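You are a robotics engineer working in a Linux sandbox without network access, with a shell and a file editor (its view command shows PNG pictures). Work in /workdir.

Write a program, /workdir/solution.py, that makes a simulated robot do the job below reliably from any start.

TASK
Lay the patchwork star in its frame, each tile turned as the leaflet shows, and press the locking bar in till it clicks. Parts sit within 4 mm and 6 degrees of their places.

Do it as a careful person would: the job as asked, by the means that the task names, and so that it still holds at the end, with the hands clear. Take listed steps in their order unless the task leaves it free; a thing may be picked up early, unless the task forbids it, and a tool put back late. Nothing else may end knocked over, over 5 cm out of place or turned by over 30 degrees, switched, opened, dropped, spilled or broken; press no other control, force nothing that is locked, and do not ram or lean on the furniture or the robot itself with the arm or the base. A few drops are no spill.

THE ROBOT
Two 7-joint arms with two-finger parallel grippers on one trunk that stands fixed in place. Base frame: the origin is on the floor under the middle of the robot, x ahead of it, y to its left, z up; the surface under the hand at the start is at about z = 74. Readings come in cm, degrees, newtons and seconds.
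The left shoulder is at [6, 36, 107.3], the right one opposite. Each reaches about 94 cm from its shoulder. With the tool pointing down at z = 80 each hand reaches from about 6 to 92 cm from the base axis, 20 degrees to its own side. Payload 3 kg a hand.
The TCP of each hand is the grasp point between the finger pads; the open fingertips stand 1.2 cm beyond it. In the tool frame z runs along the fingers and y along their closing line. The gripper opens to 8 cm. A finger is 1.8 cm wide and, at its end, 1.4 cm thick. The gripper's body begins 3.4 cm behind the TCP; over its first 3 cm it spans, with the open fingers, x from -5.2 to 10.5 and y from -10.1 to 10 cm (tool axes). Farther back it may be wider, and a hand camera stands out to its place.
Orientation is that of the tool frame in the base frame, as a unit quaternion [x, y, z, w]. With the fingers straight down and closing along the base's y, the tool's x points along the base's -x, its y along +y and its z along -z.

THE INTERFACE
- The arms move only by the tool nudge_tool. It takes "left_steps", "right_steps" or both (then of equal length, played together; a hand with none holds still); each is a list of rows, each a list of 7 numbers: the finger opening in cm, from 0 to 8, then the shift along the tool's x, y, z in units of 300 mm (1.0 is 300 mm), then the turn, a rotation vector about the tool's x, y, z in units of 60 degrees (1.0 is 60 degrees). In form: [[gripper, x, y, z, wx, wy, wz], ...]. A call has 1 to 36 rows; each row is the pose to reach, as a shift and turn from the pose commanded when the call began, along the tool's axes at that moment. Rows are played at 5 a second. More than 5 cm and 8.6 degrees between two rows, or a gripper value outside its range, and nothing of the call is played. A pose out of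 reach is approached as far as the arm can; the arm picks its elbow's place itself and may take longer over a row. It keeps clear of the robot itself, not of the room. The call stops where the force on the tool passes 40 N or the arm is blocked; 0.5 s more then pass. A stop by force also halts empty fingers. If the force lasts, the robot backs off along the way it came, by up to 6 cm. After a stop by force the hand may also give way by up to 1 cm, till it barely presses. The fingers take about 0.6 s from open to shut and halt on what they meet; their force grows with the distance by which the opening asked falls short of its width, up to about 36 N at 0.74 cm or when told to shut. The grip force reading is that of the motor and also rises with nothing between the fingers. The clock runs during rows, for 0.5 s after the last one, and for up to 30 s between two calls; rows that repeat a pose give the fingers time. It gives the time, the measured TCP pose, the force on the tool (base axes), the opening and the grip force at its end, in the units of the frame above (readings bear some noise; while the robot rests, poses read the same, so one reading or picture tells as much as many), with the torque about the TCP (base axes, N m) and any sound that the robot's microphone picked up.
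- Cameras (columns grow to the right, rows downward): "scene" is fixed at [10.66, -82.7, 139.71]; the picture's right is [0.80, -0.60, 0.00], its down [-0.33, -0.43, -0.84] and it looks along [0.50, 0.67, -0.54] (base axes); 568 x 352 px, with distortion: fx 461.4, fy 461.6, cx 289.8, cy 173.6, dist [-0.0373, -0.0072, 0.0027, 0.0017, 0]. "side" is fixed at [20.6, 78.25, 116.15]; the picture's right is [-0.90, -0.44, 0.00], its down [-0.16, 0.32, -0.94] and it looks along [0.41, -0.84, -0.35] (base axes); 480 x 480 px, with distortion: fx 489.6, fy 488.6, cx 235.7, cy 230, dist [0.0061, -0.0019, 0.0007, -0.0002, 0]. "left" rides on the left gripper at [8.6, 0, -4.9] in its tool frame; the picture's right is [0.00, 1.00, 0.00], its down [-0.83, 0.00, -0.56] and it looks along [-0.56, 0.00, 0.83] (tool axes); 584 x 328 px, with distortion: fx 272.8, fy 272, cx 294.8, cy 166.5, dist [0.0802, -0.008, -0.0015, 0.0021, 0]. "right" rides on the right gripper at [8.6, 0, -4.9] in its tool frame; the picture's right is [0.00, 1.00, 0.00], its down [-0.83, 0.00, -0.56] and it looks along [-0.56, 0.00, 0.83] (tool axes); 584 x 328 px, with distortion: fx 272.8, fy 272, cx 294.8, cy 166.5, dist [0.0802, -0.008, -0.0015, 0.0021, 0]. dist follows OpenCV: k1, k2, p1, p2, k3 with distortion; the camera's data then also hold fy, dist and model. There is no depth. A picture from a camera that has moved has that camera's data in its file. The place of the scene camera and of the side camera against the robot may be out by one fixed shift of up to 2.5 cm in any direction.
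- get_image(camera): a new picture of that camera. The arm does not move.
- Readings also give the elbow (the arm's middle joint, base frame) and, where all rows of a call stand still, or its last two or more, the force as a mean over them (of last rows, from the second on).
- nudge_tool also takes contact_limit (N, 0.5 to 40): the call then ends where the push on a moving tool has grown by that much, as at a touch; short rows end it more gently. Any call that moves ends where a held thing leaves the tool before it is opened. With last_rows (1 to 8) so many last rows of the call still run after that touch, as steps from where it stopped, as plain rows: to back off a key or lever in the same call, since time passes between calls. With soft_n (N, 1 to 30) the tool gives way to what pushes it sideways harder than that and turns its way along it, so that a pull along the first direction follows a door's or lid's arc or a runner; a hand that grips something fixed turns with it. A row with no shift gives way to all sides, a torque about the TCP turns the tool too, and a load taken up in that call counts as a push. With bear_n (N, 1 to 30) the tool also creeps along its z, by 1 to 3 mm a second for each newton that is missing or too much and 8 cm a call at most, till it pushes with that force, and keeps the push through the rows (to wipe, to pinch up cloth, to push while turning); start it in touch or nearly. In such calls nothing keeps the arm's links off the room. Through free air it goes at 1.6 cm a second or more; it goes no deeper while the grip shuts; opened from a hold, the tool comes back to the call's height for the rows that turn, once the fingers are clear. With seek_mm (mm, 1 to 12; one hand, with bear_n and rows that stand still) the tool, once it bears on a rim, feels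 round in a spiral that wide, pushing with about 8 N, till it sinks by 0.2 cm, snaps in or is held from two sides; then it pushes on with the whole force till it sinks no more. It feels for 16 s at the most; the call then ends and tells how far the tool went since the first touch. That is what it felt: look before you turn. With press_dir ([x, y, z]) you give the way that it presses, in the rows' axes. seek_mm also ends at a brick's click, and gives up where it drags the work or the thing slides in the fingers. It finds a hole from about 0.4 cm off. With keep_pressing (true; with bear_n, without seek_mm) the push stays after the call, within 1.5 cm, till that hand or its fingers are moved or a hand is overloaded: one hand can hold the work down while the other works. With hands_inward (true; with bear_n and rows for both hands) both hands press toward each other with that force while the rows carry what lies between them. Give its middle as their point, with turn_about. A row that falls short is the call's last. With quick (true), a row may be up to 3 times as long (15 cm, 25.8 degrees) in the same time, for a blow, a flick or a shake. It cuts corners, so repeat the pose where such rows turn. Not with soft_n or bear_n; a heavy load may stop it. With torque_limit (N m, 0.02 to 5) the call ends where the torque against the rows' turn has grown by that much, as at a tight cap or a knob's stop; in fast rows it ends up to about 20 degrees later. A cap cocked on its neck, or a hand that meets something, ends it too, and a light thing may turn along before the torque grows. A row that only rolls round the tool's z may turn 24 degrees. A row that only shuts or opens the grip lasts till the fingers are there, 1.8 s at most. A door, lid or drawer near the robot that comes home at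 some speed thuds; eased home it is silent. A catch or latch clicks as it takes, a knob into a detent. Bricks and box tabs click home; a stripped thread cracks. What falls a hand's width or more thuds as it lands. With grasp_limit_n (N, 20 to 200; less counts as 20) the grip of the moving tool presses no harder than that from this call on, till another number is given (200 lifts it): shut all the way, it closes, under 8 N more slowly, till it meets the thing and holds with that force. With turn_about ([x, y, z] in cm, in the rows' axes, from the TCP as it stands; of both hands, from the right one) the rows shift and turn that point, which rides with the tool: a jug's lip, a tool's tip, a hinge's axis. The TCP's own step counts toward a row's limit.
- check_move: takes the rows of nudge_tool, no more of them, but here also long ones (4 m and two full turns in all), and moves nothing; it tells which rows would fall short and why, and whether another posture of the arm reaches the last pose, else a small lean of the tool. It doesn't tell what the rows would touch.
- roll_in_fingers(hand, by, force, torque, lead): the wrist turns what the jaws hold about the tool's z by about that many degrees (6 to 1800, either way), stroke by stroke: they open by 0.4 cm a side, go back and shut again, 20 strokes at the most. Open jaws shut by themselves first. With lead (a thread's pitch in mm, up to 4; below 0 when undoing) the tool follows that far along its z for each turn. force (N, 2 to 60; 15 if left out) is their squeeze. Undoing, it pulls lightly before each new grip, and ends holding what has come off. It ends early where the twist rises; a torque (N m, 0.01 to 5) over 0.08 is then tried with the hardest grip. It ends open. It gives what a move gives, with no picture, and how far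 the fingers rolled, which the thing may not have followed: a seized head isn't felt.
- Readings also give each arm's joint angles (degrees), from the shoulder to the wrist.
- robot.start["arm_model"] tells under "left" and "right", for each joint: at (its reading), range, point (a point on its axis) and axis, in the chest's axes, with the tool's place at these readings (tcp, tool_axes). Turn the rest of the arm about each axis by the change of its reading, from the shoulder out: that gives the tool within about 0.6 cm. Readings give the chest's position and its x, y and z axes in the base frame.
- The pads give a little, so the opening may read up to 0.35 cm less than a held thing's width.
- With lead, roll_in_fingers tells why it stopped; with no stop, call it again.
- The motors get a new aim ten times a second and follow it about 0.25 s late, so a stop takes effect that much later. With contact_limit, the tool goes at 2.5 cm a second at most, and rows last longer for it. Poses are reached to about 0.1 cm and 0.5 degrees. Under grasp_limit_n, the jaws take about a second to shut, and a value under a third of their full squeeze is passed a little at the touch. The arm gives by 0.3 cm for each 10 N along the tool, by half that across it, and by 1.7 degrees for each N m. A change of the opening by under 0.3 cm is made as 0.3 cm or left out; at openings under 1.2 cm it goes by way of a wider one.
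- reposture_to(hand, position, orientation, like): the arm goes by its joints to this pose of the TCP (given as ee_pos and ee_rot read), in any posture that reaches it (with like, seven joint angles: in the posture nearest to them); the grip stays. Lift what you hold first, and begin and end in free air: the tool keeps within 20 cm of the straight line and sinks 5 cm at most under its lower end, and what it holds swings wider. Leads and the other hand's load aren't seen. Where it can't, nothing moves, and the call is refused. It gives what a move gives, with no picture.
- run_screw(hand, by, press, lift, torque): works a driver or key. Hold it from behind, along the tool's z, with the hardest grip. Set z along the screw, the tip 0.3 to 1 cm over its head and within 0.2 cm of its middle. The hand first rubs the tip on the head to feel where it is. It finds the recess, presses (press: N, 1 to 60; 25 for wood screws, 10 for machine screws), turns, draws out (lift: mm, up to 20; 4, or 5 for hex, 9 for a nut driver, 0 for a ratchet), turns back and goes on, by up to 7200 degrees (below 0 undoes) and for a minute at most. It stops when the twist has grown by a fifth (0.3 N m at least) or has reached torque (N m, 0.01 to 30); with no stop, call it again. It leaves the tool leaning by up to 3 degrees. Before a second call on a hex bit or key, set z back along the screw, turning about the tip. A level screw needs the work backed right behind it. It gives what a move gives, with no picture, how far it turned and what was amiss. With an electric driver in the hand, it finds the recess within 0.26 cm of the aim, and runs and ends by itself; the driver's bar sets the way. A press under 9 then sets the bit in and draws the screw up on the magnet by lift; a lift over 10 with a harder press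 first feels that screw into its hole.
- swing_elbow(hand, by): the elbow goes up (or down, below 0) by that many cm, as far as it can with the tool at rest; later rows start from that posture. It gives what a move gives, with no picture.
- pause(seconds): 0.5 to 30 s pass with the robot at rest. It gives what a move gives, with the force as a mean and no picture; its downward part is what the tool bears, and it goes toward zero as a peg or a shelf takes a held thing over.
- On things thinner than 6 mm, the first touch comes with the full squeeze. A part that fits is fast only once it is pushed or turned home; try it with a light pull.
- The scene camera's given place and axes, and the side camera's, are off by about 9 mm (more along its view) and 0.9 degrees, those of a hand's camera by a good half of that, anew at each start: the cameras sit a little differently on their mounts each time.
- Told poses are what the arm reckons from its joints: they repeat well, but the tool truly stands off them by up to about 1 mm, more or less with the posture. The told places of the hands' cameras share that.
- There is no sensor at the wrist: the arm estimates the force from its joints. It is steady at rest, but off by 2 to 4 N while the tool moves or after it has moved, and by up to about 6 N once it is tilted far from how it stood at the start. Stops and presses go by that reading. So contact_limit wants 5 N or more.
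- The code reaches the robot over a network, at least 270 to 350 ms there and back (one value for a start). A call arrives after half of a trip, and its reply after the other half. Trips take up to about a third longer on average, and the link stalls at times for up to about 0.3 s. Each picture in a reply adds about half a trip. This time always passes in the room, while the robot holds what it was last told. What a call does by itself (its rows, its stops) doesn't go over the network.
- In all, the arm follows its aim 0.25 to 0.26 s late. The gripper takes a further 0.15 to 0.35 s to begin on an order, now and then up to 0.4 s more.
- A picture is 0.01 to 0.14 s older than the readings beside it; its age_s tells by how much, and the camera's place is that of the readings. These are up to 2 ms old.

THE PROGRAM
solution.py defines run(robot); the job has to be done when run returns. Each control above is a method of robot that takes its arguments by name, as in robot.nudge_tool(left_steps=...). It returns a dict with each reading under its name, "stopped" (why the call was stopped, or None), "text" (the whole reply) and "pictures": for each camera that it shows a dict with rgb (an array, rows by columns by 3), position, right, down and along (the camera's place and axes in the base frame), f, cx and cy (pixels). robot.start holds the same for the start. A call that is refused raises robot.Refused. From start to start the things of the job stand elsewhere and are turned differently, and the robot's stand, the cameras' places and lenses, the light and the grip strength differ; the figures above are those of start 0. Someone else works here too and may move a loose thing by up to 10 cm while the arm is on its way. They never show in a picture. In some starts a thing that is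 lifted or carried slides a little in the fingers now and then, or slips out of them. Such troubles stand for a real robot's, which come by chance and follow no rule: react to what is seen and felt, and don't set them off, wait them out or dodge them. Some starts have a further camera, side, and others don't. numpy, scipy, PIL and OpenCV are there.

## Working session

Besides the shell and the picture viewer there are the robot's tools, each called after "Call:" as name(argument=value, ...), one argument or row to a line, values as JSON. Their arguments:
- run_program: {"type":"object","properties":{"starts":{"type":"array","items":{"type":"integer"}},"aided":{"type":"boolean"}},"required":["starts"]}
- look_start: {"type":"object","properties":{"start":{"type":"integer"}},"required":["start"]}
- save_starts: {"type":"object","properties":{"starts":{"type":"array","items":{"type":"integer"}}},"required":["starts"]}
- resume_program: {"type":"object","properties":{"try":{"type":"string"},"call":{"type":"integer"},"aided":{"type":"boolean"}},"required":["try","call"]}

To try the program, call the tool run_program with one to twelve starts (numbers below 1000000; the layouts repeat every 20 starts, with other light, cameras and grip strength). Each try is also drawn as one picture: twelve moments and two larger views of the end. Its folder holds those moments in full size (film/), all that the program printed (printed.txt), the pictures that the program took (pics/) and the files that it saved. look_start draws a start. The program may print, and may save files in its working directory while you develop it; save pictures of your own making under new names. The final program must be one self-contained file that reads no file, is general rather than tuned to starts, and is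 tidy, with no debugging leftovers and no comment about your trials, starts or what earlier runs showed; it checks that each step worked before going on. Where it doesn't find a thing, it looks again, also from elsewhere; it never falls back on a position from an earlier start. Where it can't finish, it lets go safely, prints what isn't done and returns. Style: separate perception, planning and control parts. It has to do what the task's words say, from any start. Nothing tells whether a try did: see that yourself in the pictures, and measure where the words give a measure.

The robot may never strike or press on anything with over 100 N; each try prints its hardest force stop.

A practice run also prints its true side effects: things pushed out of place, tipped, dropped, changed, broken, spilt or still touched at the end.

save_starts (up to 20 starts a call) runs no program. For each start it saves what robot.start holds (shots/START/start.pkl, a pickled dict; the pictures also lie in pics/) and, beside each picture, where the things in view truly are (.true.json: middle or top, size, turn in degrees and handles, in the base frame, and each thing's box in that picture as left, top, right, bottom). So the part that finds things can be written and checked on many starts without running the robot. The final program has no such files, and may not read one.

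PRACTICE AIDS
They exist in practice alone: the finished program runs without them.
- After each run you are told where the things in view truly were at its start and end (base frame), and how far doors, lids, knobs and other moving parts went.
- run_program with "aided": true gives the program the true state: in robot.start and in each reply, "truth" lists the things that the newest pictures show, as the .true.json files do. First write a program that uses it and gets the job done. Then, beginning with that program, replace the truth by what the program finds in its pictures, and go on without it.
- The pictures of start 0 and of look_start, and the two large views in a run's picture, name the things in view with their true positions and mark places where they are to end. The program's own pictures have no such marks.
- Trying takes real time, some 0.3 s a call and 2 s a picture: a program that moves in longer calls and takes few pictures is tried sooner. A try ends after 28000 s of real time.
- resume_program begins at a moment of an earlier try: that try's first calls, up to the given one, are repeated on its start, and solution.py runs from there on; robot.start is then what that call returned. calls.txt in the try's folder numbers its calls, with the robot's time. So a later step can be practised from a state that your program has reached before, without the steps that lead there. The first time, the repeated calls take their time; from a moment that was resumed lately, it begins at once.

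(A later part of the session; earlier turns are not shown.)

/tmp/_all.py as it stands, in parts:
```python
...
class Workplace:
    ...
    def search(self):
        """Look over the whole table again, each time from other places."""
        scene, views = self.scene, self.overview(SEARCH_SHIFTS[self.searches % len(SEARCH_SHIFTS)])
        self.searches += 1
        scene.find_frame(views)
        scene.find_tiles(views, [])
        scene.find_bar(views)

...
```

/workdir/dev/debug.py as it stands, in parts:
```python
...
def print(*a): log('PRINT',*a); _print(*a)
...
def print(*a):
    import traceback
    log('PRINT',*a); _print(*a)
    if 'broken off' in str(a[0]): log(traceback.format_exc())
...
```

Call:
run_program(
  starts=[32,33,35,60,61,62,63,64,65,66,67,68],
)

```text
start 32: the program ran to its end; ended at 1172 s after 688 calls; force stops 0; side effects: none; picture: runs/023_start32/film.png
truly, at the start (base frame, cm): plain tile middle [52.7, -15.2, 75.9], turned 0.0 degrees; star point tile middle [73.5, 7.1, 75.9], turned -87.0 degrees; star point tile middle [78.7, -43.9, 75.9], turned 151.0 degrees; plain tile middle [50.8, -4.9, 75.5], turned 10.0 degrees; star point tile middle [67.0, 16.1, 75.9], turned 3.0 degrees; pinwheel tile middle [59.8, -25.0, 75.9], turned 34.0 degrees; pinwheel tile middle [68.8, 30.4, 75.9], turned 147.0 degrees; star point tile middle [77.9, -25.3, 75.9], turned -36.0 degrees; star point tile middle [83.8, 18.6, 75.6], turned 142.0 degrees; pinwheel tile middle [74.4, 16.9, 75.9], turned -116.0 degrees; pinwheel tile middle [67.1, -42.0, 75.9], turned -176.0 degrees; star point tile middle [67.2, -25.9, 75.9], turned 175.0 degrees; plain tile middle [75.9, -33.8, 75.9], turned -178.0 degrees; star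 point tile middle [84.6, 26.3, 75.5], turned -46.0 degrees; star point tile middle [67.4, -33.9, 75.9], turned 3.0 degrees; plain tile middle [58.0, -40.8, 75.9], turned 160.0 degrees
truly, at the end (base frame, cm): plain tile middle [73.8, -2.2, 76.7], turned -89.0 degrees; star point tile middle [64.9, -2.3, 76.7], turned -179.0 degrees; star point tile middle [69.5, -15.5, 76.7], turned 2.0 degrees; plain tile middle [73.9, -15.5, 76.7], turned 92.0 degrees; star point tile middle [73.8, -6.6, 76.7], turned 91.0 degrees; pinwheel tile middle [69.4, -6.7, 76.7], turned 91.0 degrees; pinwheel tile middle [65.0, -11.1, 76.7], turned -89.0 degrees; star point tile middle [65.1, -15.6, 76.7], turned 92.0 degrees; star point tile middle [60.6, -11.3, 76.7], turned -89.0 degrees; pinwheel tile middle [65.0, -6.7, 76.7], turned -179.0 degrees; pinwheel tile middle [69.4, -11.1, 76.7], turned 1.0 degrees; star point tile middle [69.3, -2.3, 76.7], turned -89.0 degrees; plain tile middle [60.4, -2.4, 76.7], turned -89.0 degrees; star point tile middle [60.6, -6.8, 76.7], turned 1.0 degrees; star point tile middle [73.9, -11.0, 76.7], turned -179.0 degrees; plain tile middle [60.7, -15.7, 76.7], turned -178.0 degrees
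the star tile of row 2, place 4: the tile was not where it had been seen
the star tile of row 3, place 4: the tile slipped out of the fingers
the star tile of row 4, place 3: the tile was not where it had been seen
The star is laid and the bar has clicked home.

start 33: the program ran to its end; ended at 1034 s after 564 calls; force stops 0; side effects: none; picture: runs/023_start33/film.png
truly, at the start (base frame, cm): plain tile middle [57.0, 31.9, 75.9], turned -166.0 degrees; star point tile middle [64.5, 13.4, 75.9], turned -65.0 degrees; star point tile middle [75.7, -36.7, 75.9], turned -94.0 degrees; plain tile middle [49.7, 13.8, 75.4], turned 129.0 degrees; star point tile middle [67.0, 21.1, 75.9], turned 3.0 degrees; pinwheel tile middle [60.3, -31.8, 75.9], turned -47.0 degrees; pinwheel tile middle [83.6, 35.5, 75.6], turned -111.0 degrees; star point tile middle [75.9, -20.9, 75.9], turned -4.0 degrees; star point tile middle [77.6, 23.1, 75.9], turned 9.0 degrees; pinwheel tile middle [75.6, 13.1, 75.9], turned -176.0 degrees; pinwheel tile middle [66.0, -47.8, 75.7], turned -162.0 degrees; star point tile middle [68.4, -19.0, 75.9], turned -95.0 degrees; plain tile middle [81.9, -29.5, 75.9], turned 152.0 degrees; star point tile middle [67.0, 30.2, 75.9], turned -36.0 degrees; star point tile middle [69.3, -27.2, 75.9], turned 39.0 degrees; plain tile middle [49.5, -18.5, 74.9], turned -173.0 degrees
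truly, at the end (base frame, cm): plain tile middle [60.8, -10.4, 76.7], turned 90.0 degrees; star point tile middle [74.1, -5.9, 76.7], turned -180.0 degrees; star point tile middle [60.8, -6.0, 76.7], turned -90.0 degrees; plain tile middle [74.1, -10.4, 76.7], turned 179.0 degrees; star point tile middle [74.0, -1.5, 76.7], turned 90.0 degrees; pinwheel tile middle [69.7, -6.2, 76.7], turned 0.0 degrees; pinwheel tile middle [65.3, -6.0, 76.7], turned -90.0 degrees; star point tile middle [65.2, -10.6, 76.7], turned 90.0 degrees; star point tile middle [69.5, 2.9, 76.7], turned -90.0 degrees; pinwheel tile middle [69.6, -1.6, 76.7], turned 90.0 degrees; pinwheel tile middle [65.2, -1.6, 76.7], turned -180.0 degrees; star point tile middle [69.6, -10.6, 76.7], turned 0.0 degrees; plain tile middle [60.7, 2.8, 76.7], turned -180.0 degrees; star point tile middle [60.7, -1.6, 76.7], turned 0.0 degrees; star point tile middle [65.1, 2.8, 76.7], turned -180.0 degrees; plain tile middle [74.1, 2.9, 76.7], turned 90.0 degrees
The star is laid and the bar has clicked home.

start 35: the program ran to its end; ended at 1067 s after 599 calls; force stops 0; side effects: none; picture: runs/023_start35/film.png
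truly, at the start (base frame, cm): plain tile middle [45.0, -13.5, 75.5], turned 127.0 degrees; star point tile middle [72.7, 11.3, 75.9], turned -92.0 degrees; star point tile middle [78.3, -44.3, 75.6], turned 82.0 degrees; plain tile middle [56.3, 18.7, 75.9], turned -132.0 degrees; star point tile middle [71.3, 18.0, 75.9], turned -78.0 degrees; pinwheel tile middle [47.6, -25.0, 75.9], turned 4.0 degrees; pinwheel tile middle [78.7, 19.9, 75.5], turned 172.0 degrees; star point tile middle [72.7, -29.2, 75.9], turned -18.0 degrees; star point tile middle [66.0, 31.5, 75.9], turned 40.0 degrees; pinwheel tile middle [63.7, 14.9, 75.9], turned -81.0 degrees; pinwheel tile middle [59.9, -40.9, 75.9], turned 85.0 degrees; star point tile middle [62.2, -25.9, 75.9], turned 175.0 degrees; plain tile middle [75.2, -51.4, 75.9], turned 93.0 degrees; star point tile middle [77.1, 28.3, 75.9], turned -115.0 degrees; star point tile middle [62.4, -33.9, 75.9], turned 3.0 degrees; plain tile middle [46.8, -34.0, 75.8], turned 37.0 degrees
truly, at the end (base frame, cm): plain tile middle [68.9, -2.2, 76.7], turned 0.0 degrees; star point tile middle [69.0, -11.0, 76.7], turned 180.0 degrees; star point tile middle [55.6, -11.0, 76.7], turned -90.0 degrees; plain tile middle [68.9, -15.5, 76.7], turned -91.0 degrees; star point tile middle [64.5, -2.2, 76.7], turned -90.0 degrees; pinwheel tile middle [64.5, -6.6, 76.7], turned 90.0 degrees; pinwheel tile middle [60.0, -11.1, 76.7], turned -90.0 degrees; star point tile middle [60.1, -15.5, 76.7], turned 90.0 degrees; star point tile middle [64.5, -15.5, 76.7], turned 0.0 degrees; pinwheel tile middle [64.5, -11.1, 76.7], turned 0.0 degrees; pinwheel tile middle [60.1, -6.6, 76.7], turned -180.0 degrees; star point tile middle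 [60.1, -2.2, 76.7], turned -180.0 degrees; plain tile middle [55.7, -2.2, 76.7], turned 90.0 degrees; star point tile middle [68.9, -6.6, 76.7], turned 90.0 degrees; star point tile middle [55.7, -6.6, 76.7], turned 0.0 degrees; plain tile middle [55.7, -15.5, 76.7], turned 90.0 degrees
the pinwheel tile of row 3, place 3: seen from near, the grip had no room
The star is laid and the bar has clicked home.

start 60: the program ran to its end; ended at 1240 s after 700 calls; force stops 0; side effects: none; picture: runs/023_start60/film.png
truly, at the start (base frame, cm): plain tile middle [49.3, 6.5, 74.9], turned 13.0 degrees; star point tile middle [68.9, 9.8, 75.9], turned 87.0 degrees; star point tile middle [78.3, -43.2, 75.9], turned -36.0 degrees; plain tile middle [53.6, 23.0, 75.9], turned 122.0 degrees; star point tile middle [84.4, 26.8, 75.4], turned 94.0 degrees; pinwheel tile middle [51.7, -7.7, 75.7], turned -95.0 degrees; pinwheel tile middle [69.6, 33.9, 75.9], turned 125.0 degrees; star point tile middle [75.9, -25.9, 75.9], turned -4.0 degrees; star point tile middle [80.9, 17.7, 75.9], turned -157.0 degrees; pinwheel tile middle [68.4, 26.7, 75.9], turned 84.0 degrees; pinwheel tile middle [66.1, -41.3, 75.9], turned -159.0 degrees; star point tile middle [67.2, -25.9, 75.9], turned 175.0 degrees; plain tile middle [78.1, -32.4, 75.9], turned 75.0 degrees; star point tile middle [73.0, 19.6, 75.9], turned 69.0 degrees; star point tile middle [67.4, -33.9, 75.9], turned 3.0 degrees; plain tile middle [59.3, -34.8, 75.9], turned -168.0 degrees
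truly, at the end (base frame, cm): plain tile middle [74.1, -2.2, 76.7], turned -90.0 degrees; star point tile middle [74.1, -6.6, 76.7], turned 90.0 degrees; star point tile middle [69.7, -15.6, 76.7], turned 0.0 degrees; plain tile middle [60.7, -2.2, 76.7], turned 0.0 degrees; star point tile middle [60.7, -6.6, 76.7], turned 0.0 degrees; pinwheel tile middle [69.7, -11.1, 76.7], turned 0.0 degrees; pinwheel tile middle [65.2, -6.6, 76.7], turned 180.0 degrees; star point tile middle [60.9, -11.1, 76.7], turned -90.0 degrees; star point tile middle [65.3, -15.6, 76.7], turned 90.0 degrees; pinwheel tile middle [65.3, -11.1, 76.7], turned -90.0 degrees; pinwheel tile middle [69.7, -6.7, 76.7], turned 90.0 degrees; star point tile middle [74.1, -11.0, 76.7], turned 180.0 degrees; plain tile middle [60.9, -15.5, 76.7], turned 0.0 degrees; star point tile middle [65.1, -2.2, 76.7], turned 180.0 degrees; star point tile middle [69.7, -2.3, 76.7], turned -90.0 degrees; plain tile middle [74.1, -15.6, 76.7], turned -90.0 degrees
the locking bar: the hands didn't meet
The star is laid and the bar has clicked home.

start 61: the program ran to its end; ended at 972 s after 529 calls; force stops 0; side effects: none; picture: runs/023_start61/film.png
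truly, at the start (base frame, cm): plain tile middle [46.7, 26.2, 75.8], turned 54.0 degrees; star point tile middle [62.5, 13.3, 75.9], turned 1.0 degrees; star point tile middle [70.7, -36.7, 75.9], turned -94.0 degrees; plain tile middle [55.8, 13.3, 75.9], turned 8.0 degrees; star point tile middle [62.0, 21.1, 75.9], turned 3.0 degrees; pinwheel tile middle [46.0, -17.7, 75.6], turned 16.0 degrees; pinwheel tile middle [79.2, 25.0, 75.5], turned -132.0 degrees; star point tile middle [70.9, -20.9, 75.9], turned -4.0 degrees; star point tile middle [60.7, 36.9, 75.9], turned -117.0 degrees; pinwheel tile middle [69.4, 37.9, 75.9], turned -104.0 degrees; pinwheel tile middle [62.1, -37.0, 75.9], turned -176.0 degrees; star point tile middle [64.3, -20.0, 75.9], turned 119.0 degrees; plain tile middle [72.7, -28.4, 75.9], turned -164.0 degrees; star point tile middle [68.3, 29.4, 75.9], turned 34.0 degrees; star point tile middle [63.8, -29.7, 75.9], turned 141.0 degrees; plain tile middle [54.6, -34.3, 75.9], turned -17.0 degrees
truly, at the end (base frame, cm): plain tile middle [55.5, -10.8, 76.7], turned 1.0 degrees; star point tile middle [68.7, -1.6, 76.7], turned 91.0 degrees; star point tile middle [55.4, -1.9, 76.7], turned 0.0 degrees; plain tile middle [68.6, 2.8, 76.7], turned -89.0 degrees; star point tile middle [68.7, -6.0, 76.7], turned -179.0 degrees; pinwheel tile middle [59.9, -6.1, 76.7], turned -90.0 degrees; pinwheel tile middle [59.8, -1.7, 76.7], turned -180.0 degrees; star point tile middle [59.9, -10.7, 76.7], turned 91.0 degrees; star point tile middle [59.8, 2.7, 76.7], turned -179.0 degrees; pinwheel tile middle [64.3, -6.0, 76.7], turned 1.0 degrees; pinwheel tile middle [64.3, -1.6, 76.7], turned 91.0 degrees; star point tile middle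 [64.2, 2.8, 76.7], turned -89.0 degrees; plain tile middle [68.7, -10.4, 76.7], turned -89.0 degrees; star point tile middle [64.3, -10.5, 76.7], turned 1.0 degrees; star point tile middle [55.5, -6.3, 76.7], turned -90.0 degrees; plain tile middle [55.3, 2.5, 76.7], turned 0.0 degrees
The star is laid and the bar has clicked home.

start 62: the program ran to its end; ended at 977 s after 532 calls; force stops 0; side effects: none; picture: runs/023_start62/film.png
truly, at the start (base frame, cm): plain tile middle [54.0, -10.0, 74.9], turned 61.0 degrees; star point tile middle [72.5, 13.3, 75.9], turned 1.0 degrees; star point tile middle [83.5, -30.9, 75.9], turned 176.0 degrees; plain tile middle [58.1, 28.7, 75.9], turned 118.0 degrees; star point tile middle [74.8, 38.5, 75.9], turned -141.0 degrees; pinwheel tile middle [58.9, -32.9, 75.9], turned -9.0 degrees; pinwheel tile middle [69.0, 31.2, 75.9], turned 168.0 degrees; star point tile middle [80.9, -20.9, 75.9], turned -4.0 degrees; star point tile middle [78.0, 21.7, 75.9], turned 23.0 degrees; pinwheel tile middle [69.5, 20.7, 75.9], turned 5.0 degrees; pinwheel tile middle [72.1, -37.0, 75.9], turned -176.0 degrees; star point tile middle [73.9, -21.2, 75.9], turned -67.0 degrees; plain tile middle [88.4, -39.5, 75.6], turned -172.0 degrees; star point tile middle [80.2, 11.7, 75.9], turned 38.0 degrees; star point tile middle [77.6, -29.5, 75.9], turned 92.0 degrees; plain tile middle [54.0, -24.3, 74.9], turned -104.0 degrees
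truly, at the end (base frame, cm): plain tile middle [78.9, 2.7, 76.7], turned -180.0 degrees; star point tile middle [78.9, -1.7, 76.7], turned 90.0 degrees; star point tile middle [74.5, 2.7, 76.7], turned -90.0 degrees; plain tile middle [65.6, 2.7, 76.7], turned 0.0 degrees; star point tile middle [70.0, 2.7, 76.7], turned -180.0 degrees; pinwheel tile middle [74.5, -1.7, 76.7], turned 90.0 degrees; pinwheel tile middle [70.1, -6.1, 76.7], turned -90.0 degrees; star point tile middle [65.7, -6.1, 76.7], turned -90.0 degrees; star point tile middle [70.1, -10.6, 76.7], turned 90.0 degrees; pinwheel tile middle [70.0, -1.7, 76.7], turned -180.0 degrees; pinwheel tile middle [74.5, -6.1, 76.7], turned 0.0 degrees; star point tile middle [78.9, -6.1, 76.7], turned -180.0 degrees; plain tile middle [65.7, -10.5, 76.7], turned -90.0 degrees; star point tile middle [65.6, -1.7, 76.7], turned 0.0 degrees; star point tile middle [74.5, -10.7, 76.7], turned 0.0 degrees; plain tile middle [78.9, -10.6, 76.7], turned -180.0 degrees
the pinwheel tile of row 3, place 2: the tile was not where it had been seen
The star is laid and the bar has clicked home.

start 63: the program ran to its end; ended at 1686 s after 959 calls; force stops 0; side effects: none; picture: runs/023_start63/film.png
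truly, at the start (base frame, cm): plain tile middle [51.8, 25.5, 75.7], turned 83.0 degrees; star point tile middle [75.8, 25.0, 75.9], turned 51.0 degrees; star point tile middle [74.8, -25.3, 75.9], turned 63.0 degrees; plain tile middle [51.4, 16.5, 75.6], turned -20.0 degrees; star point tile middle [83.8, 27.2, 75.6], turned 139.0 degrees; pinwheel tile middle [52.4, -21.7, 75.9], turned -65.0 degrees; pinwheel tile middle [63.4, 37.6, 75.9], turned -111.0 degrees; star point tile middle [78.5, -18.0, 75.9], turned -100.0 degrees; star point tile middle [78.2, 42.9, 75.9], turned 81.0 degrees; pinwheel tile middle [70.4, 16.9, 75.9], turned 33.0 degrees; pinwheel tile middle [67.1, -32.0, 75.9], turned -176.0 degrees; star point tile middle [66.0, -14.3, 75.9], turned 83.0 degrees; plain tile middle [81.7, -32.5, 75.9], turned -178.0 degrees; star point tile middle [70.9, 40.2, 75.9], turned -142.0 degrees; star point tile middle [65.1, -23.0, 75.9], turned -116.0 degrees; plain tile middle [56.5, -12.8, 75.9], turned 93.0 degrees
truly, at the end (base frame, cm): plain tile middle [60.8, -5.0, 76.7], turned 2.0 degrees; star point tile middle [69.6, -4.8, 76.7], turned 1.0 degrees; star point tile middle [65.2, -4.9, 76.7], turned 91.0 degrees; plain tile middle [74.0, -4.6, 76.7], turned 92.0 degrees; star point tile middle [60.6, -0.6, 76.7], turned -88.0 degrees; pinwheel tile middle [69.5, -0.3, 76.7], turned 1.0 degrees; pinwheel tile middle [65.0, -0.5, 76.7], turned -89.0 degrees; star point tile middle [60.4, 3.8, 76.7], turned 2.0 degrees; star point tile middle [69.2, 8.5, 76.7], turned -89.0 degrees; pinwheel tile middle [69.3, 4.1, 76.7], turned 91.0 degrees; pinwheel tile middle [64.9, 3.9, 76.7], turned -179.0 degrees; star point tile middle [73.7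, 4.2, 76.7], turned 92.0 degrees; plain tile middle [60.2, 8.2, 76.7], turned -178.0 degrees; star point tile middle [73.9, -0.2, 76.7], turned -179.0 degrees; star point tile middle [64.6, 8.4, 76.7], turned -178.0 degrees; plain tile middle [73.6, 8.6, 76.7], turned 92.0 degrees
the star tile of row 1, place 2: the tile slipped out of the fingers
the pinwheel tile of row 3, place 3: the tile slipped out of the fingers
the plain tile of row 4, place 1: the tile was not seen in its cell
the pinwheel tile of row 3, place 3: the tile was not where it had been seen
the pinwheel tile of row 3, place 3: the tile was not where it had been seen
the pinwheel tile of row 3, place 3: the tile was not where it had been seen
the pinwheel tile of row 3, place 3: the tile was not where it had been seen
the pinwheel tile of row 3, place 3: the tile was not where it had been seen
the pinwheel tile of row 3, place 3: the tile was not where it had been seen
the pinwheel tile of row 3, place 3: the tile was not where it had been seen
the pinwheel tile of row 3, place 3: the tile was not where it had been seen
the pinwheel tile of row 3, place 3: the tile was not where it had been seen
the pinwheel tile of row 3, place 3: seen from near, the grip had no room
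the star tile of row 4, place 3: seen from near, the grip had no room
The star is laid and the bar has clicked home.

start 64: the program ran to its end; ended at 1016 s after 552 calls; force stops 0; side effects: none; picture: runs/023_start64/film.png
truly, at the start (base frame, cm): plain tile middle [45.3, 0.7, 75.5], turned -118.0 degrees; star point tile middle [59.1, 23.3, 75.9], turned -51.0 degrees; star point tile middle [70.7, -26.7, 75.9], turned -94.0 degrees; plain tile middle [51.8, 42.1, 75.9], turned 126.0 degrees; star point tile middle [66.3, 47.5, 75.9], turned 25.0 degrees; pinwheel tile middle [44.6, -10.6, 74.9], turned 3.0 degrees; pinwheel tile middle [65.6, 32.4, 75.9], turned -155.0 degrees; star point tile middle [70.9, -10.9, 75.9], turned -4.0 degrees; star point tile middle [74.8, 46.7, 75.9], turned 119.0 degrees; pinwheel tile middle [71.9, 24.4, 75.9], turned -155.0 degrees; pinwheel tile middle [64.7, -23.4, 75.9], turned 1.0 degrees; star point tile middle [63.4, -14.6, 75.9], turned -12.0 degrees; plain tile middle [73.4, -18.5, 75.9], turned 5.0 degrees; star point tile middle [77.7, 32.2, 75.8], turned 48.0 degrees; star point tile middle [77.8, -28.7, 75.8], turned -141.0 degrees; plain tile middle [55.2, -26.1, 75.9], turned -29.0 degrees
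truly, at the end (base frame, cm): plain tile middle [69.0, 12.8, 76.7], turned -180.0 degrees; star point tile middle [69.0, 4.0, 76.7], turned 180.0 degrees; star point tile middle [60.2, 12.8, 76.7], turned -180.0 degrees; plain tile middle [68.9, -0.5, 76.7], turned 0.0 degrees; star point tile middle [64.6, 12.8, 76.7], turned -90.0 degrees; pinwheel tile middle [64.6, 8.4, 76.7], turned 90.0 degrees; pinwheel tile middle [64.6, 4.0, 76.7], turned 0.0 degrees; star point tile middle [60.1, -0.5, 76.7], turned 90.0 degrees; star point tile middle [64.5, -0.6, 76.7], turned 0.0 degrees; pinwheel tile middle [60.2, 4.0, 76.7], turned -90.0 degrees; pinwheel tile middle [60.2, 8.4, 76.7], turned -180.0 degrees; star point tile middle [69.0, 8.4, 76.7], turned 90.0 degrees; plain tile middle [55.8, 12.8, 76.7], turned 90.0 degrees; star point tile middle [55.7, 4.0, 76.7], turned -90.0 degrees; star point tile middle [55.8, 8.4, 76.7], turned 0.0 degrees; plain tile middle [55.7, -0.5, 76.7], turned -90.0 degrees
the plain tile of row 1, place 4: the tile was not where it had been seen
the plain tile of row 4, place 4: seen from near, the grip had no room
The star is laid and the bar has clicked home.

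start 65: the program ran to its end; ended at 1012 s after 564 calls; force stops 0; side effects: none; picture: runs/023_start65/film.png
truly, at the start (base frame, cm): plain tile middle [45.5, 26.0, 75.5], turned 50.0 degrees; star point tile middle [61.4, 24.4, 75.9], turned -180.0 degrees; star point tile middle [74.1, -28.2, 75.9], turned 63.0 degrees; plain tile middle [54.4, 26.1, 75.9], turned 117.0 degrees; star point tile middle [69.3, 37.8, 75.9], turned -87.0 degrees; pinwheel tile middle [46.5, 3.2, 75.7], turned 27.0 degrees; pinwheel tile middle [59.6, 38.8, 75.9], turned 179.0 degrees; star point tile middle [70.9, -10.9, 75.9], turned -4.0 degrees; star point tile middle [76.6, 31.4, 75.9], turned 51.0 degrees; pinwheel tile middle [63.3, 31.2, 75.9], turned -177.0 degrees; pinwheel tile middle [59.9, -29.6, 75.9], turned 94.0 degrees; star point tile middle [62.2, -10.9, 75.9], turned 175.0 degrees; plain tile middle [70.9, -18.8, 75.9], turned -178.0 degrees; star point tile middle [66.3, 45.7, 75.9], turned -66.0 degrees; star point tile middle [64.5, -17.5, 75.9], turned 108.0 degrees; plain tile middle [51.5, -19.5, 75.9], turned -103.0 degrees
truly, at the end (base frame, cm): plain tile middle [55.8, -0.7, 76.7], turned 1.0 degrees; star point tile middle [69.0, 3.9, 76.7], turned -179.0 degrees; star point tile middle [55.8, 3.7, 76.7], turned -89.0 degrees; plain tile middle [68.9, 12.7, 76.7], turned -179.0 degrees; star point tile middle [64.5, 12.6, 76.7], turned -89.0 degrees; pinwheel tile middle [64.5, 8.2, 76.7], turned 91.0 degrees; pinwheel tile middle [60.1, 8.2, 76.7], turned -179.0 degrees; star point tile middle [60.2, -0.7, 76.7], turned 91.0 degrees; star point tile middle [55.6, 8.1, 76.7], turned 1.0 degrees; pinwheel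 tile middle [64.6, 3.8, 76.7], turned 1.0 degrees; pinwheel tile middle [60.2, 3.8, 76.7], turned -89.0 degrees; star point tile middle [68.9, 8.3, 76.7], turned 91.0 degrees; plain tile middle [55.7, 12.6, 76.7], turned -89.0 degrees; star point tile middle [64.6, -0.6, 76.7], turned 1.0 degrees; star point tile middle [60.1, 12.6, 76.7], turned -179.0 degrees; plain tile middle [69.0, -0.6, 76.7], turned 1.0 degrees
the star tile of row 4, place 3: the tile slipped out of the fingers
The star is laid and the bar has clicked home.

start 66: the program ran to its end; ended at 1033 s after 580 calls; force stops 0; side effects: none; picture: runs/023_start66/film.png
truly, at the start (base frame, cm): plain tile middle [49.0, 0.2, 74.9], turned 158.0 degrees; star point tile middle [67.5, 8.3, 75.9], turned 1.0 degrees; star point tile middle [82.6, -42.5, 75.8], turned 118.0 degrees; plain tile middle [60.9, 6.1, 75.9], turned 44.0 degrees; star point tile middle [73.5, 30.7, 75.9], turned 66.0 degrees; pinwheel tile middle [50.4, -35.4, 75.5], turned 66.0 degrees; pinwheel tile middle [69.4, 22.8, 75.9], turned -60.0 degrees; star point tile middle [75.9, -25.9, 75.9], turned -4.0 degrees; star point tile middle [69.5, 15.1, 75.9], turned 16.0 degrees; pinwheel tile middle [77.1, 13.0, 75.9], turned 10.0 degrees; pinwheel tile middle [67.1, -42.0, 75.9], turned -176.0 degrees; star point tile middle [67.2, -25.9, 75.9], turned 175.0 degrees; plain tile middle [77.8, -33.1, 75.9], turned 66.0 degrees; star point tile middle [76.7, 20.2, 75.9], turned -9.0 degrees; star point tile middle [65.7, -35.6, 75.9], turned -86.0 degrees; plain tile middle [55.3, -46.5, 75.9], turned -71.0 degrees
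truly, at the end (base frame, cm): plain tile middle [73.8, -1.8, 76.7], turned -91.0 degrees; star point tile middle [69.0, -15.0, 76.7], turned -1.0 degrees; star point tile middle [60.2, -10.4, 76.7], turned -91.0 degrees; plain tile middle [73.4, -15.1, 76.7], turned 89.0 degrees; star point tile middle [65.0, -1.6, 76.7], turned 179.0 degrees; pinwheel tile middle [69.2, -6.2, 76.7], turned 88.0 degrees; pinwheel tile middle [64.8, -6.0, 76.7], turned 178.0 degrees; star point tile middle [60.4, -5.9, 76.7], turned -2.0 degrees; star point tile middle [64.6, -14.8, 76.7], turned 89.0 degrees; pinwheel tile middle [64.7, -10.4, 76.7], turned -92.0 degrees; pinwheel tile middle [69.1, -10.6, 76.7], turned -1.0 degrees; star point tile middle [73.5, -10.7, 76.7], turned 179.0 degrees; plain tile middle [60.6, -1.5, 76.7], turned 89.0 degrees; star point tile middle [73.6, -6.2, 76.7], turned 88.0 degrees; star point tile middle [69.4, -1.8, 76.7], turned -91.0 degrees; plain tile middle [60.2, -14.8, 76.7], turned -1.0 degrees
the star tile of row 4, place 2: the tile was not where it had been seen
The star is laid and the bar has clicked home.

start 67: the program ran to its end; ended at 1171 s after 645 calls; force stops 0; side effects: none; picture: runs/023_start67/film.png
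truly, at the start (base frame, cm): plain tile middle [54.1, 6.4, 74.9], turned -43.0 degrees; star point tile middle [80.7, 11.0, 75.9], turned 60.0 degrees; star point tile middle [80.7, -36.7, 75.9], turned -94.0 degrees; plain tile middle [60.3, 21.8, 75.9], turned 54.0 degrees; star point tile middle [88.4, 22.8, 75.6], turned 41.0 degrees; pinwheel tile middle [63.2, -31.9, 75.9], turned -43.0 degrees; pinwheel tile middle [88.6, 33.3, 75.6], turned -17.0 degrees; star point tile middle [79.8, -21.4, 75.9], turned -3.0 degrees; star point tile middle [70.1, 10.4, 75.9], turned -8.0 degrees; pinwheel tile middle [68.1, 36.4, 75.9], turned -120.0 degrees; pinwheel tile middle [87.6, -36.2, 75.8], turned 72.0 degrees; star point tile middle [70.2, -22.5, 75.9], turned -145.0 degrees; plain tile middle [80.9, -28.8, 75.9], turned -178.0 degrees; star point tile middle [76.2, 25.3, 75.9], turned -8.0 degrees; star point tile middle [72.2, -38.0, 75.9], turned -140.0 degrees; plain tile middle [55.8, -19.3, 75.6], turned -148.0 degrees
truly, at the end (base frame, cm): plain tile middle [65.7, -10.4, 76.7], turned -90.0 degrees; star point tile middle [65.7, -1.5, 76.7], turned 0.0 degrees; star point tile middle [70.1, 2.9, 76.7], turned -180.0 degrees; plain tile middle [79.1, 2.9, 76.7], turned -90.0 degrees; star point tile middle [65.7, -5.9, 76.7], turned -90.0 degrees; pinwheel tile middle [74.6, -5.9, 76.7], turned 0.0 degrees; pinwheel tile middle [70.1, -1.5, 76.7], turned 180.0 degrees; star point tile middle [79.1, -1.5, 76.7], turned 90.0 degrees; star point tile middle [79.0, -6.0, 76.7], turned 180.0 degrees; pinwheel tile middle [74.7, -1.5, 76.7], turned 90.0 degrees; pinwheel tile middle [70.2, -5.9, 76.7], turned -90.0 degrees; star point tile middle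 [74.6, -10.4, 76.7], turned 0.0 degrees; plain tile middle [79.0, -10.5, 76.7], turned -90.0 degrees; star point tile middle [74.5, 2.9, 76.7], turned -90.0 degrees; star point tile middle [70.2, -10.4, 76.7], turned 90.0 degrees; plain tile middle [65.7, 2.9, 76.7], turned -90.0 degrees
the plain tile of row 1, place 1: seen from near, the grip had no room
the star tile of row 1, place 2: the tile was not where it had been seen
the pinwheel tile of row 3, place 3: seen from near, the grip had no room
the star tile of row 4, place 3: seen from near, the grip had no room
The star is laid and the bar has clicked home.

start 68: the program ran to its end; ended at 1067 s after 581 calls; force stops 0; side effects: none; picture: runs/023_start68/film.png
truly, at the start (base frame, cm): plain tile middle [46.6, 14.8, 75.7], turned 134.0 degrees; star point tile middle [67.3, 22.3, 75.9], turned 111.0 degrees; star point tile middle [77.7, -43.1, 75.8], turned -117.0 degrees; plain tile middle [43.9, -6.6, 74.9], turned 26.0 degrees; star point tile middle [57.9, 22.2, 75.9], turned 143.0 degrees; pinwheel tile middle [47.7, -36.2, 75.9], turned -48.0 degrees; pinwheel tile middle [74.4, 38.0, 75.9], turned 82.0 degrees; star point tile middle [71.3, -22.1, 75.9], turned 99.0 degrees; star point tile middle [74.7, 24.6, 75.9], turned 143.0 degrees; pinwheel tile middle [61.1, 30.9, 75.9], turned -64.0 degrees; pinwheel tile middle [61.6, -37.8, 75.9], turned 5.0 degrees; star point tile middle [58.6, -20.3, 75.9], turned -115.0 degrees; plain tile middle [77.7, -32.8, 75.8], turned -110.0 degrees; star point tile middle [66.1, 37.8, 75.9], turned -172.0 degrees; star point tile middle [66.4, -28.9, 75.9], turned -99.0 degrees; plain tile middle [44.9, -17.6, 75.4],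 turned 34.0 degrees
truly, at the end (base frame, cm): plain tile middle [55.6, 2.6, 76.7], turned -180.0 degrees; star point tile middle [64.6, -10.6, 76.7], turned -1.0 degrees; star point tile middle [55.7, -1.8, 76.7], turned 0.0 degrees; plain tile middle [68.9, 2.8, 76.7], turned -89.0 degrees; star point tile middle [69.0, -6.1, 76.7], turned 180.0 degrees; pinwheel tile middle [60.2, -6.3, 76.7], turned -90.0 degrees; pinwheel tile middle [64.6, -1.7, 76.7], turned 91.0 degrees; star point tile middle [60.1, 2.5, 76.7], turned -180.0 degrees; star point tile middle [55.6, -6.2, 76.7], turned -90.0 degrees; pinwheel tile middle [64.6, -6.1, 76.7], turned 0.0 degrees; pinwheel tile middle [60.2, -1.9, 76.7], turned -180.0 degrees; star point tile middle [69.0, -1.6, 76.7], turned 91.0 degrees; plain tile middle [55.7, -10.7, 76.7], turned -89.0 degrees; star point tile middle [64.5, 2.7, 76.7], turned -90.0 degrees; star point tile middle [60.1, -10.8, 76.7], turned 91.0 degrees; plain tile middle [69.0, -10.5, 76.7], turned -91.0 degrees
the star tile of row 4, place 2: the tile slipped out of the fingers
the plain tile of row 4, place 4: seen from near, the grip had no room
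the plain tile of row 4, place 4: the tile slipped out of the fingers
The star is laid and the bar has clicked home.
```

```bash
cd /workdir; cat dev/t27.py; python3 dev/t27.py 023; for r in runs/023*; do echo -n "$r: "; grep -A3 "^insert (" $r/log.txt | python3 -c "
import sys,re
for l in sys.stdin:
    if l.startswith('insert ('): z=float(l.split()[3]); k=0; print(' |',end='')
    m=re.search(r'\(\S+ \S+ (\S+) .*? e \[(.*?)\] (\S+) F \[(.*?)\]',l)
    if m:
        k+=1; e=[float(x) for x in m[2].split()]
        if k>1: print(' h %.2f xy %.2f %.2f F %s %s;'%(float(m[1])+e[2]-z,e[0],e[1],m[4].split()[2],'sank' if 'sank' in l else ''),end='')
print()"; grep "^find -> pegs\|^rub\|find_frame\|track_frame -> False" $r/log.txt | tail -n +2 | cut -c1-70 | tr '\n' ';'; echo; done
```

```text
exec(open('/workdir/dev/lib.py').read())
for run in sorted(glob.glob('/workdir/runs/%s*'%sys.argv[1])):
    n=len(stream(run)); cams,V=views(run,only=[n-1]); v=V[n-1]; sc=scene_of(states(run)[-1][2]); sc.loose=[]; sc.bar=Bar(bar_seats(sc.frame)[0])
    if len(sc.laid)<16: continue
    sc.track_frame([v]); off=[]
    for c in CELLS:
        p=sc.measure_laid(v,c,c.pose()); off.append((np.nan,)*2 if p is None else (p-c.pose())[:2,3])
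    off=np.array(off); r=np.hypot(*off.T); k=np.nanargmax(r)
    print(run[-7:],np.isnan(r).sum(),'max %.2f'%r[k],k,off[k],'last',off[15],'row4 x',off[12:,0],flush=True)
start32 0 max 0.27 11 [0.09 0.25] last [0.13 0.12] row4 x [0.06 0.17 0.15 0.13]
start33 0 max 0.27 14 [0.23 0.14] last [0.15 0.21] row4 x [0.08 0.08 0.23 0.15]
start35 0 max 0.25 15 [0.15 0.2 ] last [0.15 0.2 ] row4 x [0.13 0.2  0.13 0.15]
start60 0 max 0.31 15 [0.22 0.21] last [0.22 0.21] row4 x [0.05 0.06 0.27 0.22]
start61 0 max 0.29 7 [0.09 0.27] last [ 0.16 -0.02] row4 x [0.18 0.24 0.21 0.16]
start62 0 max 0.29 14 [0.26 0.13] last [0.13 0.25] row4 x [0.08 0.14 0.26 0.13]
start63 0 max 0.27 15 [0.21 0.16] last [0.21 0.16] row4 x [0.07 0.14 0.22 0.21]
start64 0 max 0.25 3 [-0.16  0.2 ] last [0.06 0.23] row4 x [0.15 0.15 0.08 0.06]
start65 0 max 0.26 15 [0.2  0.18] last [0.2  0.18] row4 x [0.16 0.08 0.21 0.2 ]
start66 0 max 0.27 11 [0.14 0.23] last [0.17 0.15] row4 x [0.22 0.22 0.07 0.17]
start67 0 max 0.32 11 [0.18 0.26] last [0.15 0.2 ] row4 x [0.14 0.17 0.23 0.15]
start68 0 max 0.26 14 [0.15 0.21] last [0.14 0.07] row4 x [0.1  0.15 0.15 0.14]
runs/023_start32:  | h 0.79 xy 0.01 -0.02 F 5.8 ; h 0.26 xy -0.02 -0.21 F 7.6 ;
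find_frame -> True (67.22 -8.86 75.88 y0.5 t0.0);track_frame -> False (67.24 -8.84 75.88 y0.4 t0.0);find_frame -> True (67.21 -8.86 75.88 y0.4 t0.0);track_frame -> False (67.25 -8.81 75.88 y0.3 t0.0);find_frame -> True (67.20 -8.85 75.88 y0.3 t0.0);track_frame -> False (67.22 -8.81 75.88 y0.3 t0.0);find_frame -> True (67.21 -8.85 75.88 y0.3 t0.0);find -> pegs [ 17.51 -34.28   0.08] [  5.51 -46.21   0.07];find -> pegs [0.1  0.03 0.13] [0.12 0.03 0.12];find -> pegs [0.08 0.01 0.03] [0.08 0.01 0.01];
runs/023_start33:  | h 0.43 xy 0.08 -0.01 F 9.1 ;
find -> pegs [-0.09 -0.04  0.09] [-0.05 -0.04  0.13];find -> pegs [-0.16 -0.02 -0.07] [-0.26 -0.02  0.05];
runs/023_start35:  | h 0.88 xy 0.04 -0.03 F 6.2 ; h 0.42 xy -0.24 0.10 F -0.9 sank;
find -> pegs [0.01 0.02 0.17] [0.1  0.02 0.13];find -> pegs [0.06 0.01 0.05] [0.06 0.01 0.07];
runs/023_start60:  | h 0.72 xy -0.01 -0.01 F 8.5 ; h 0.47 xy -0.09 -0.15 F -0.1 sank;
find -> pegs [ 8.39 -7.43  0.34] [ -2.82 -15.52   2.04];find -> pegs [-0.2  -0.01  0.07] [-0.13 -0.01  0.06];find -> pegs [0.07 0.01 0.02] [0.07 0.01 0.01];
runs/023_start61:  | h 0.66 xy 0.01 0.05 F 2.1 ; h 0.41 xy -0.48 -0.34 F 6.7 ;
find -> pegs [-0.25  0.03  0.26] [-0.19  0.03  0.29];find -> pegs [0.07 0.01 0.03] [0.09 0.01 0.01];
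runs/023_start62:  | h 0.67 xy 0.01 0.04 F 6.8 ; h 0.43 xy -0.14 -0.21 F -0.1 sank;
find -> pegs [0.08 0.02 0.09] [0.03 0.02 0.12];find -> pegs [0.01 0.02 0.  ] [ 0.01  0.02 -0.01];
runs/023_start63:  | h 0.70 xy 0.02 -0.03 F 8.7 ; h 0.45 xy -0.31 -0.32 F 1.4 sank;
find_frame -> True (67.26 1.96 75.76 y1.6 t0.0);find -> pegs [ 16.91 -34.8    0.08] [  4.91 -46.51   0.09];find -> pegs [0.07 0.01 0.15] [0.04 0.01 0.14];find -> pegs [0.03 0.01 0.04] [0.04 0.01 0.04];track_frame -> False (67.08 1.64 75.76 y2.0 t0.0);find_frame -> True (67.09 1.64 75.76 y2.0 t0.0);
runs/023_start64:  | h 0.64 xy 0.01 0.04 F 6.6 ; h 0.48 xy -0.11 -0.08 F 0.4 sank;
find -> pegs [0.03 0.02 0.15] [0.03 0.02 0.12];find -> pegs [ 0.05  0.   -0.01] [ 0.05  0.   -0.02];
runs/023_start65:  | h 0.70 xy 0.03 -0.03 F 3.8 ; h 0.38 xy -0.20 -0.19 F -1.6 sank;
find -> pegs [0.08 0.03 0.1 ] [0.1  0.03 0.11];find -> pegs [-0.03  0.02 -0.01] [-0.02  0.02 -0.05];
runs/023_start66:  | h 0.83 xy 0.01 -0.02 F 5.2 ; h 0.46 xy -0.32 0.68 F 8.9 ;
find -> pegs [ 0.01 -0.02  0.09] [ 0.03 -0.02  0.08];find -> pegs [-0.04  0.03  0.04] [ 0.01  0.03 -0.04];
runs/023_start67:  | h 0.45 xy 0.01 -0.03 F 2.3 ;
find -> pegs [ 0.03 -0.01  0.04] [ 0.07 -0.01  0.1 ];find -> pegs [ 0.04  0.02 -0.01] [ 0.1   0.02 -0.  ];
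runs/023_start68:  | h 0.77 xy -0.05 0.01 F 6.9 ; h 0.49 xy -0.16 -0.05 F 0.6 sank;
find -> pegs [ 0.02 -0.03  0.12] [ 0.07 -0.03  0.15];find -> pegs [ 0.06 -0.01 -0.01] [ 0.03 -0.01  0.02];
```

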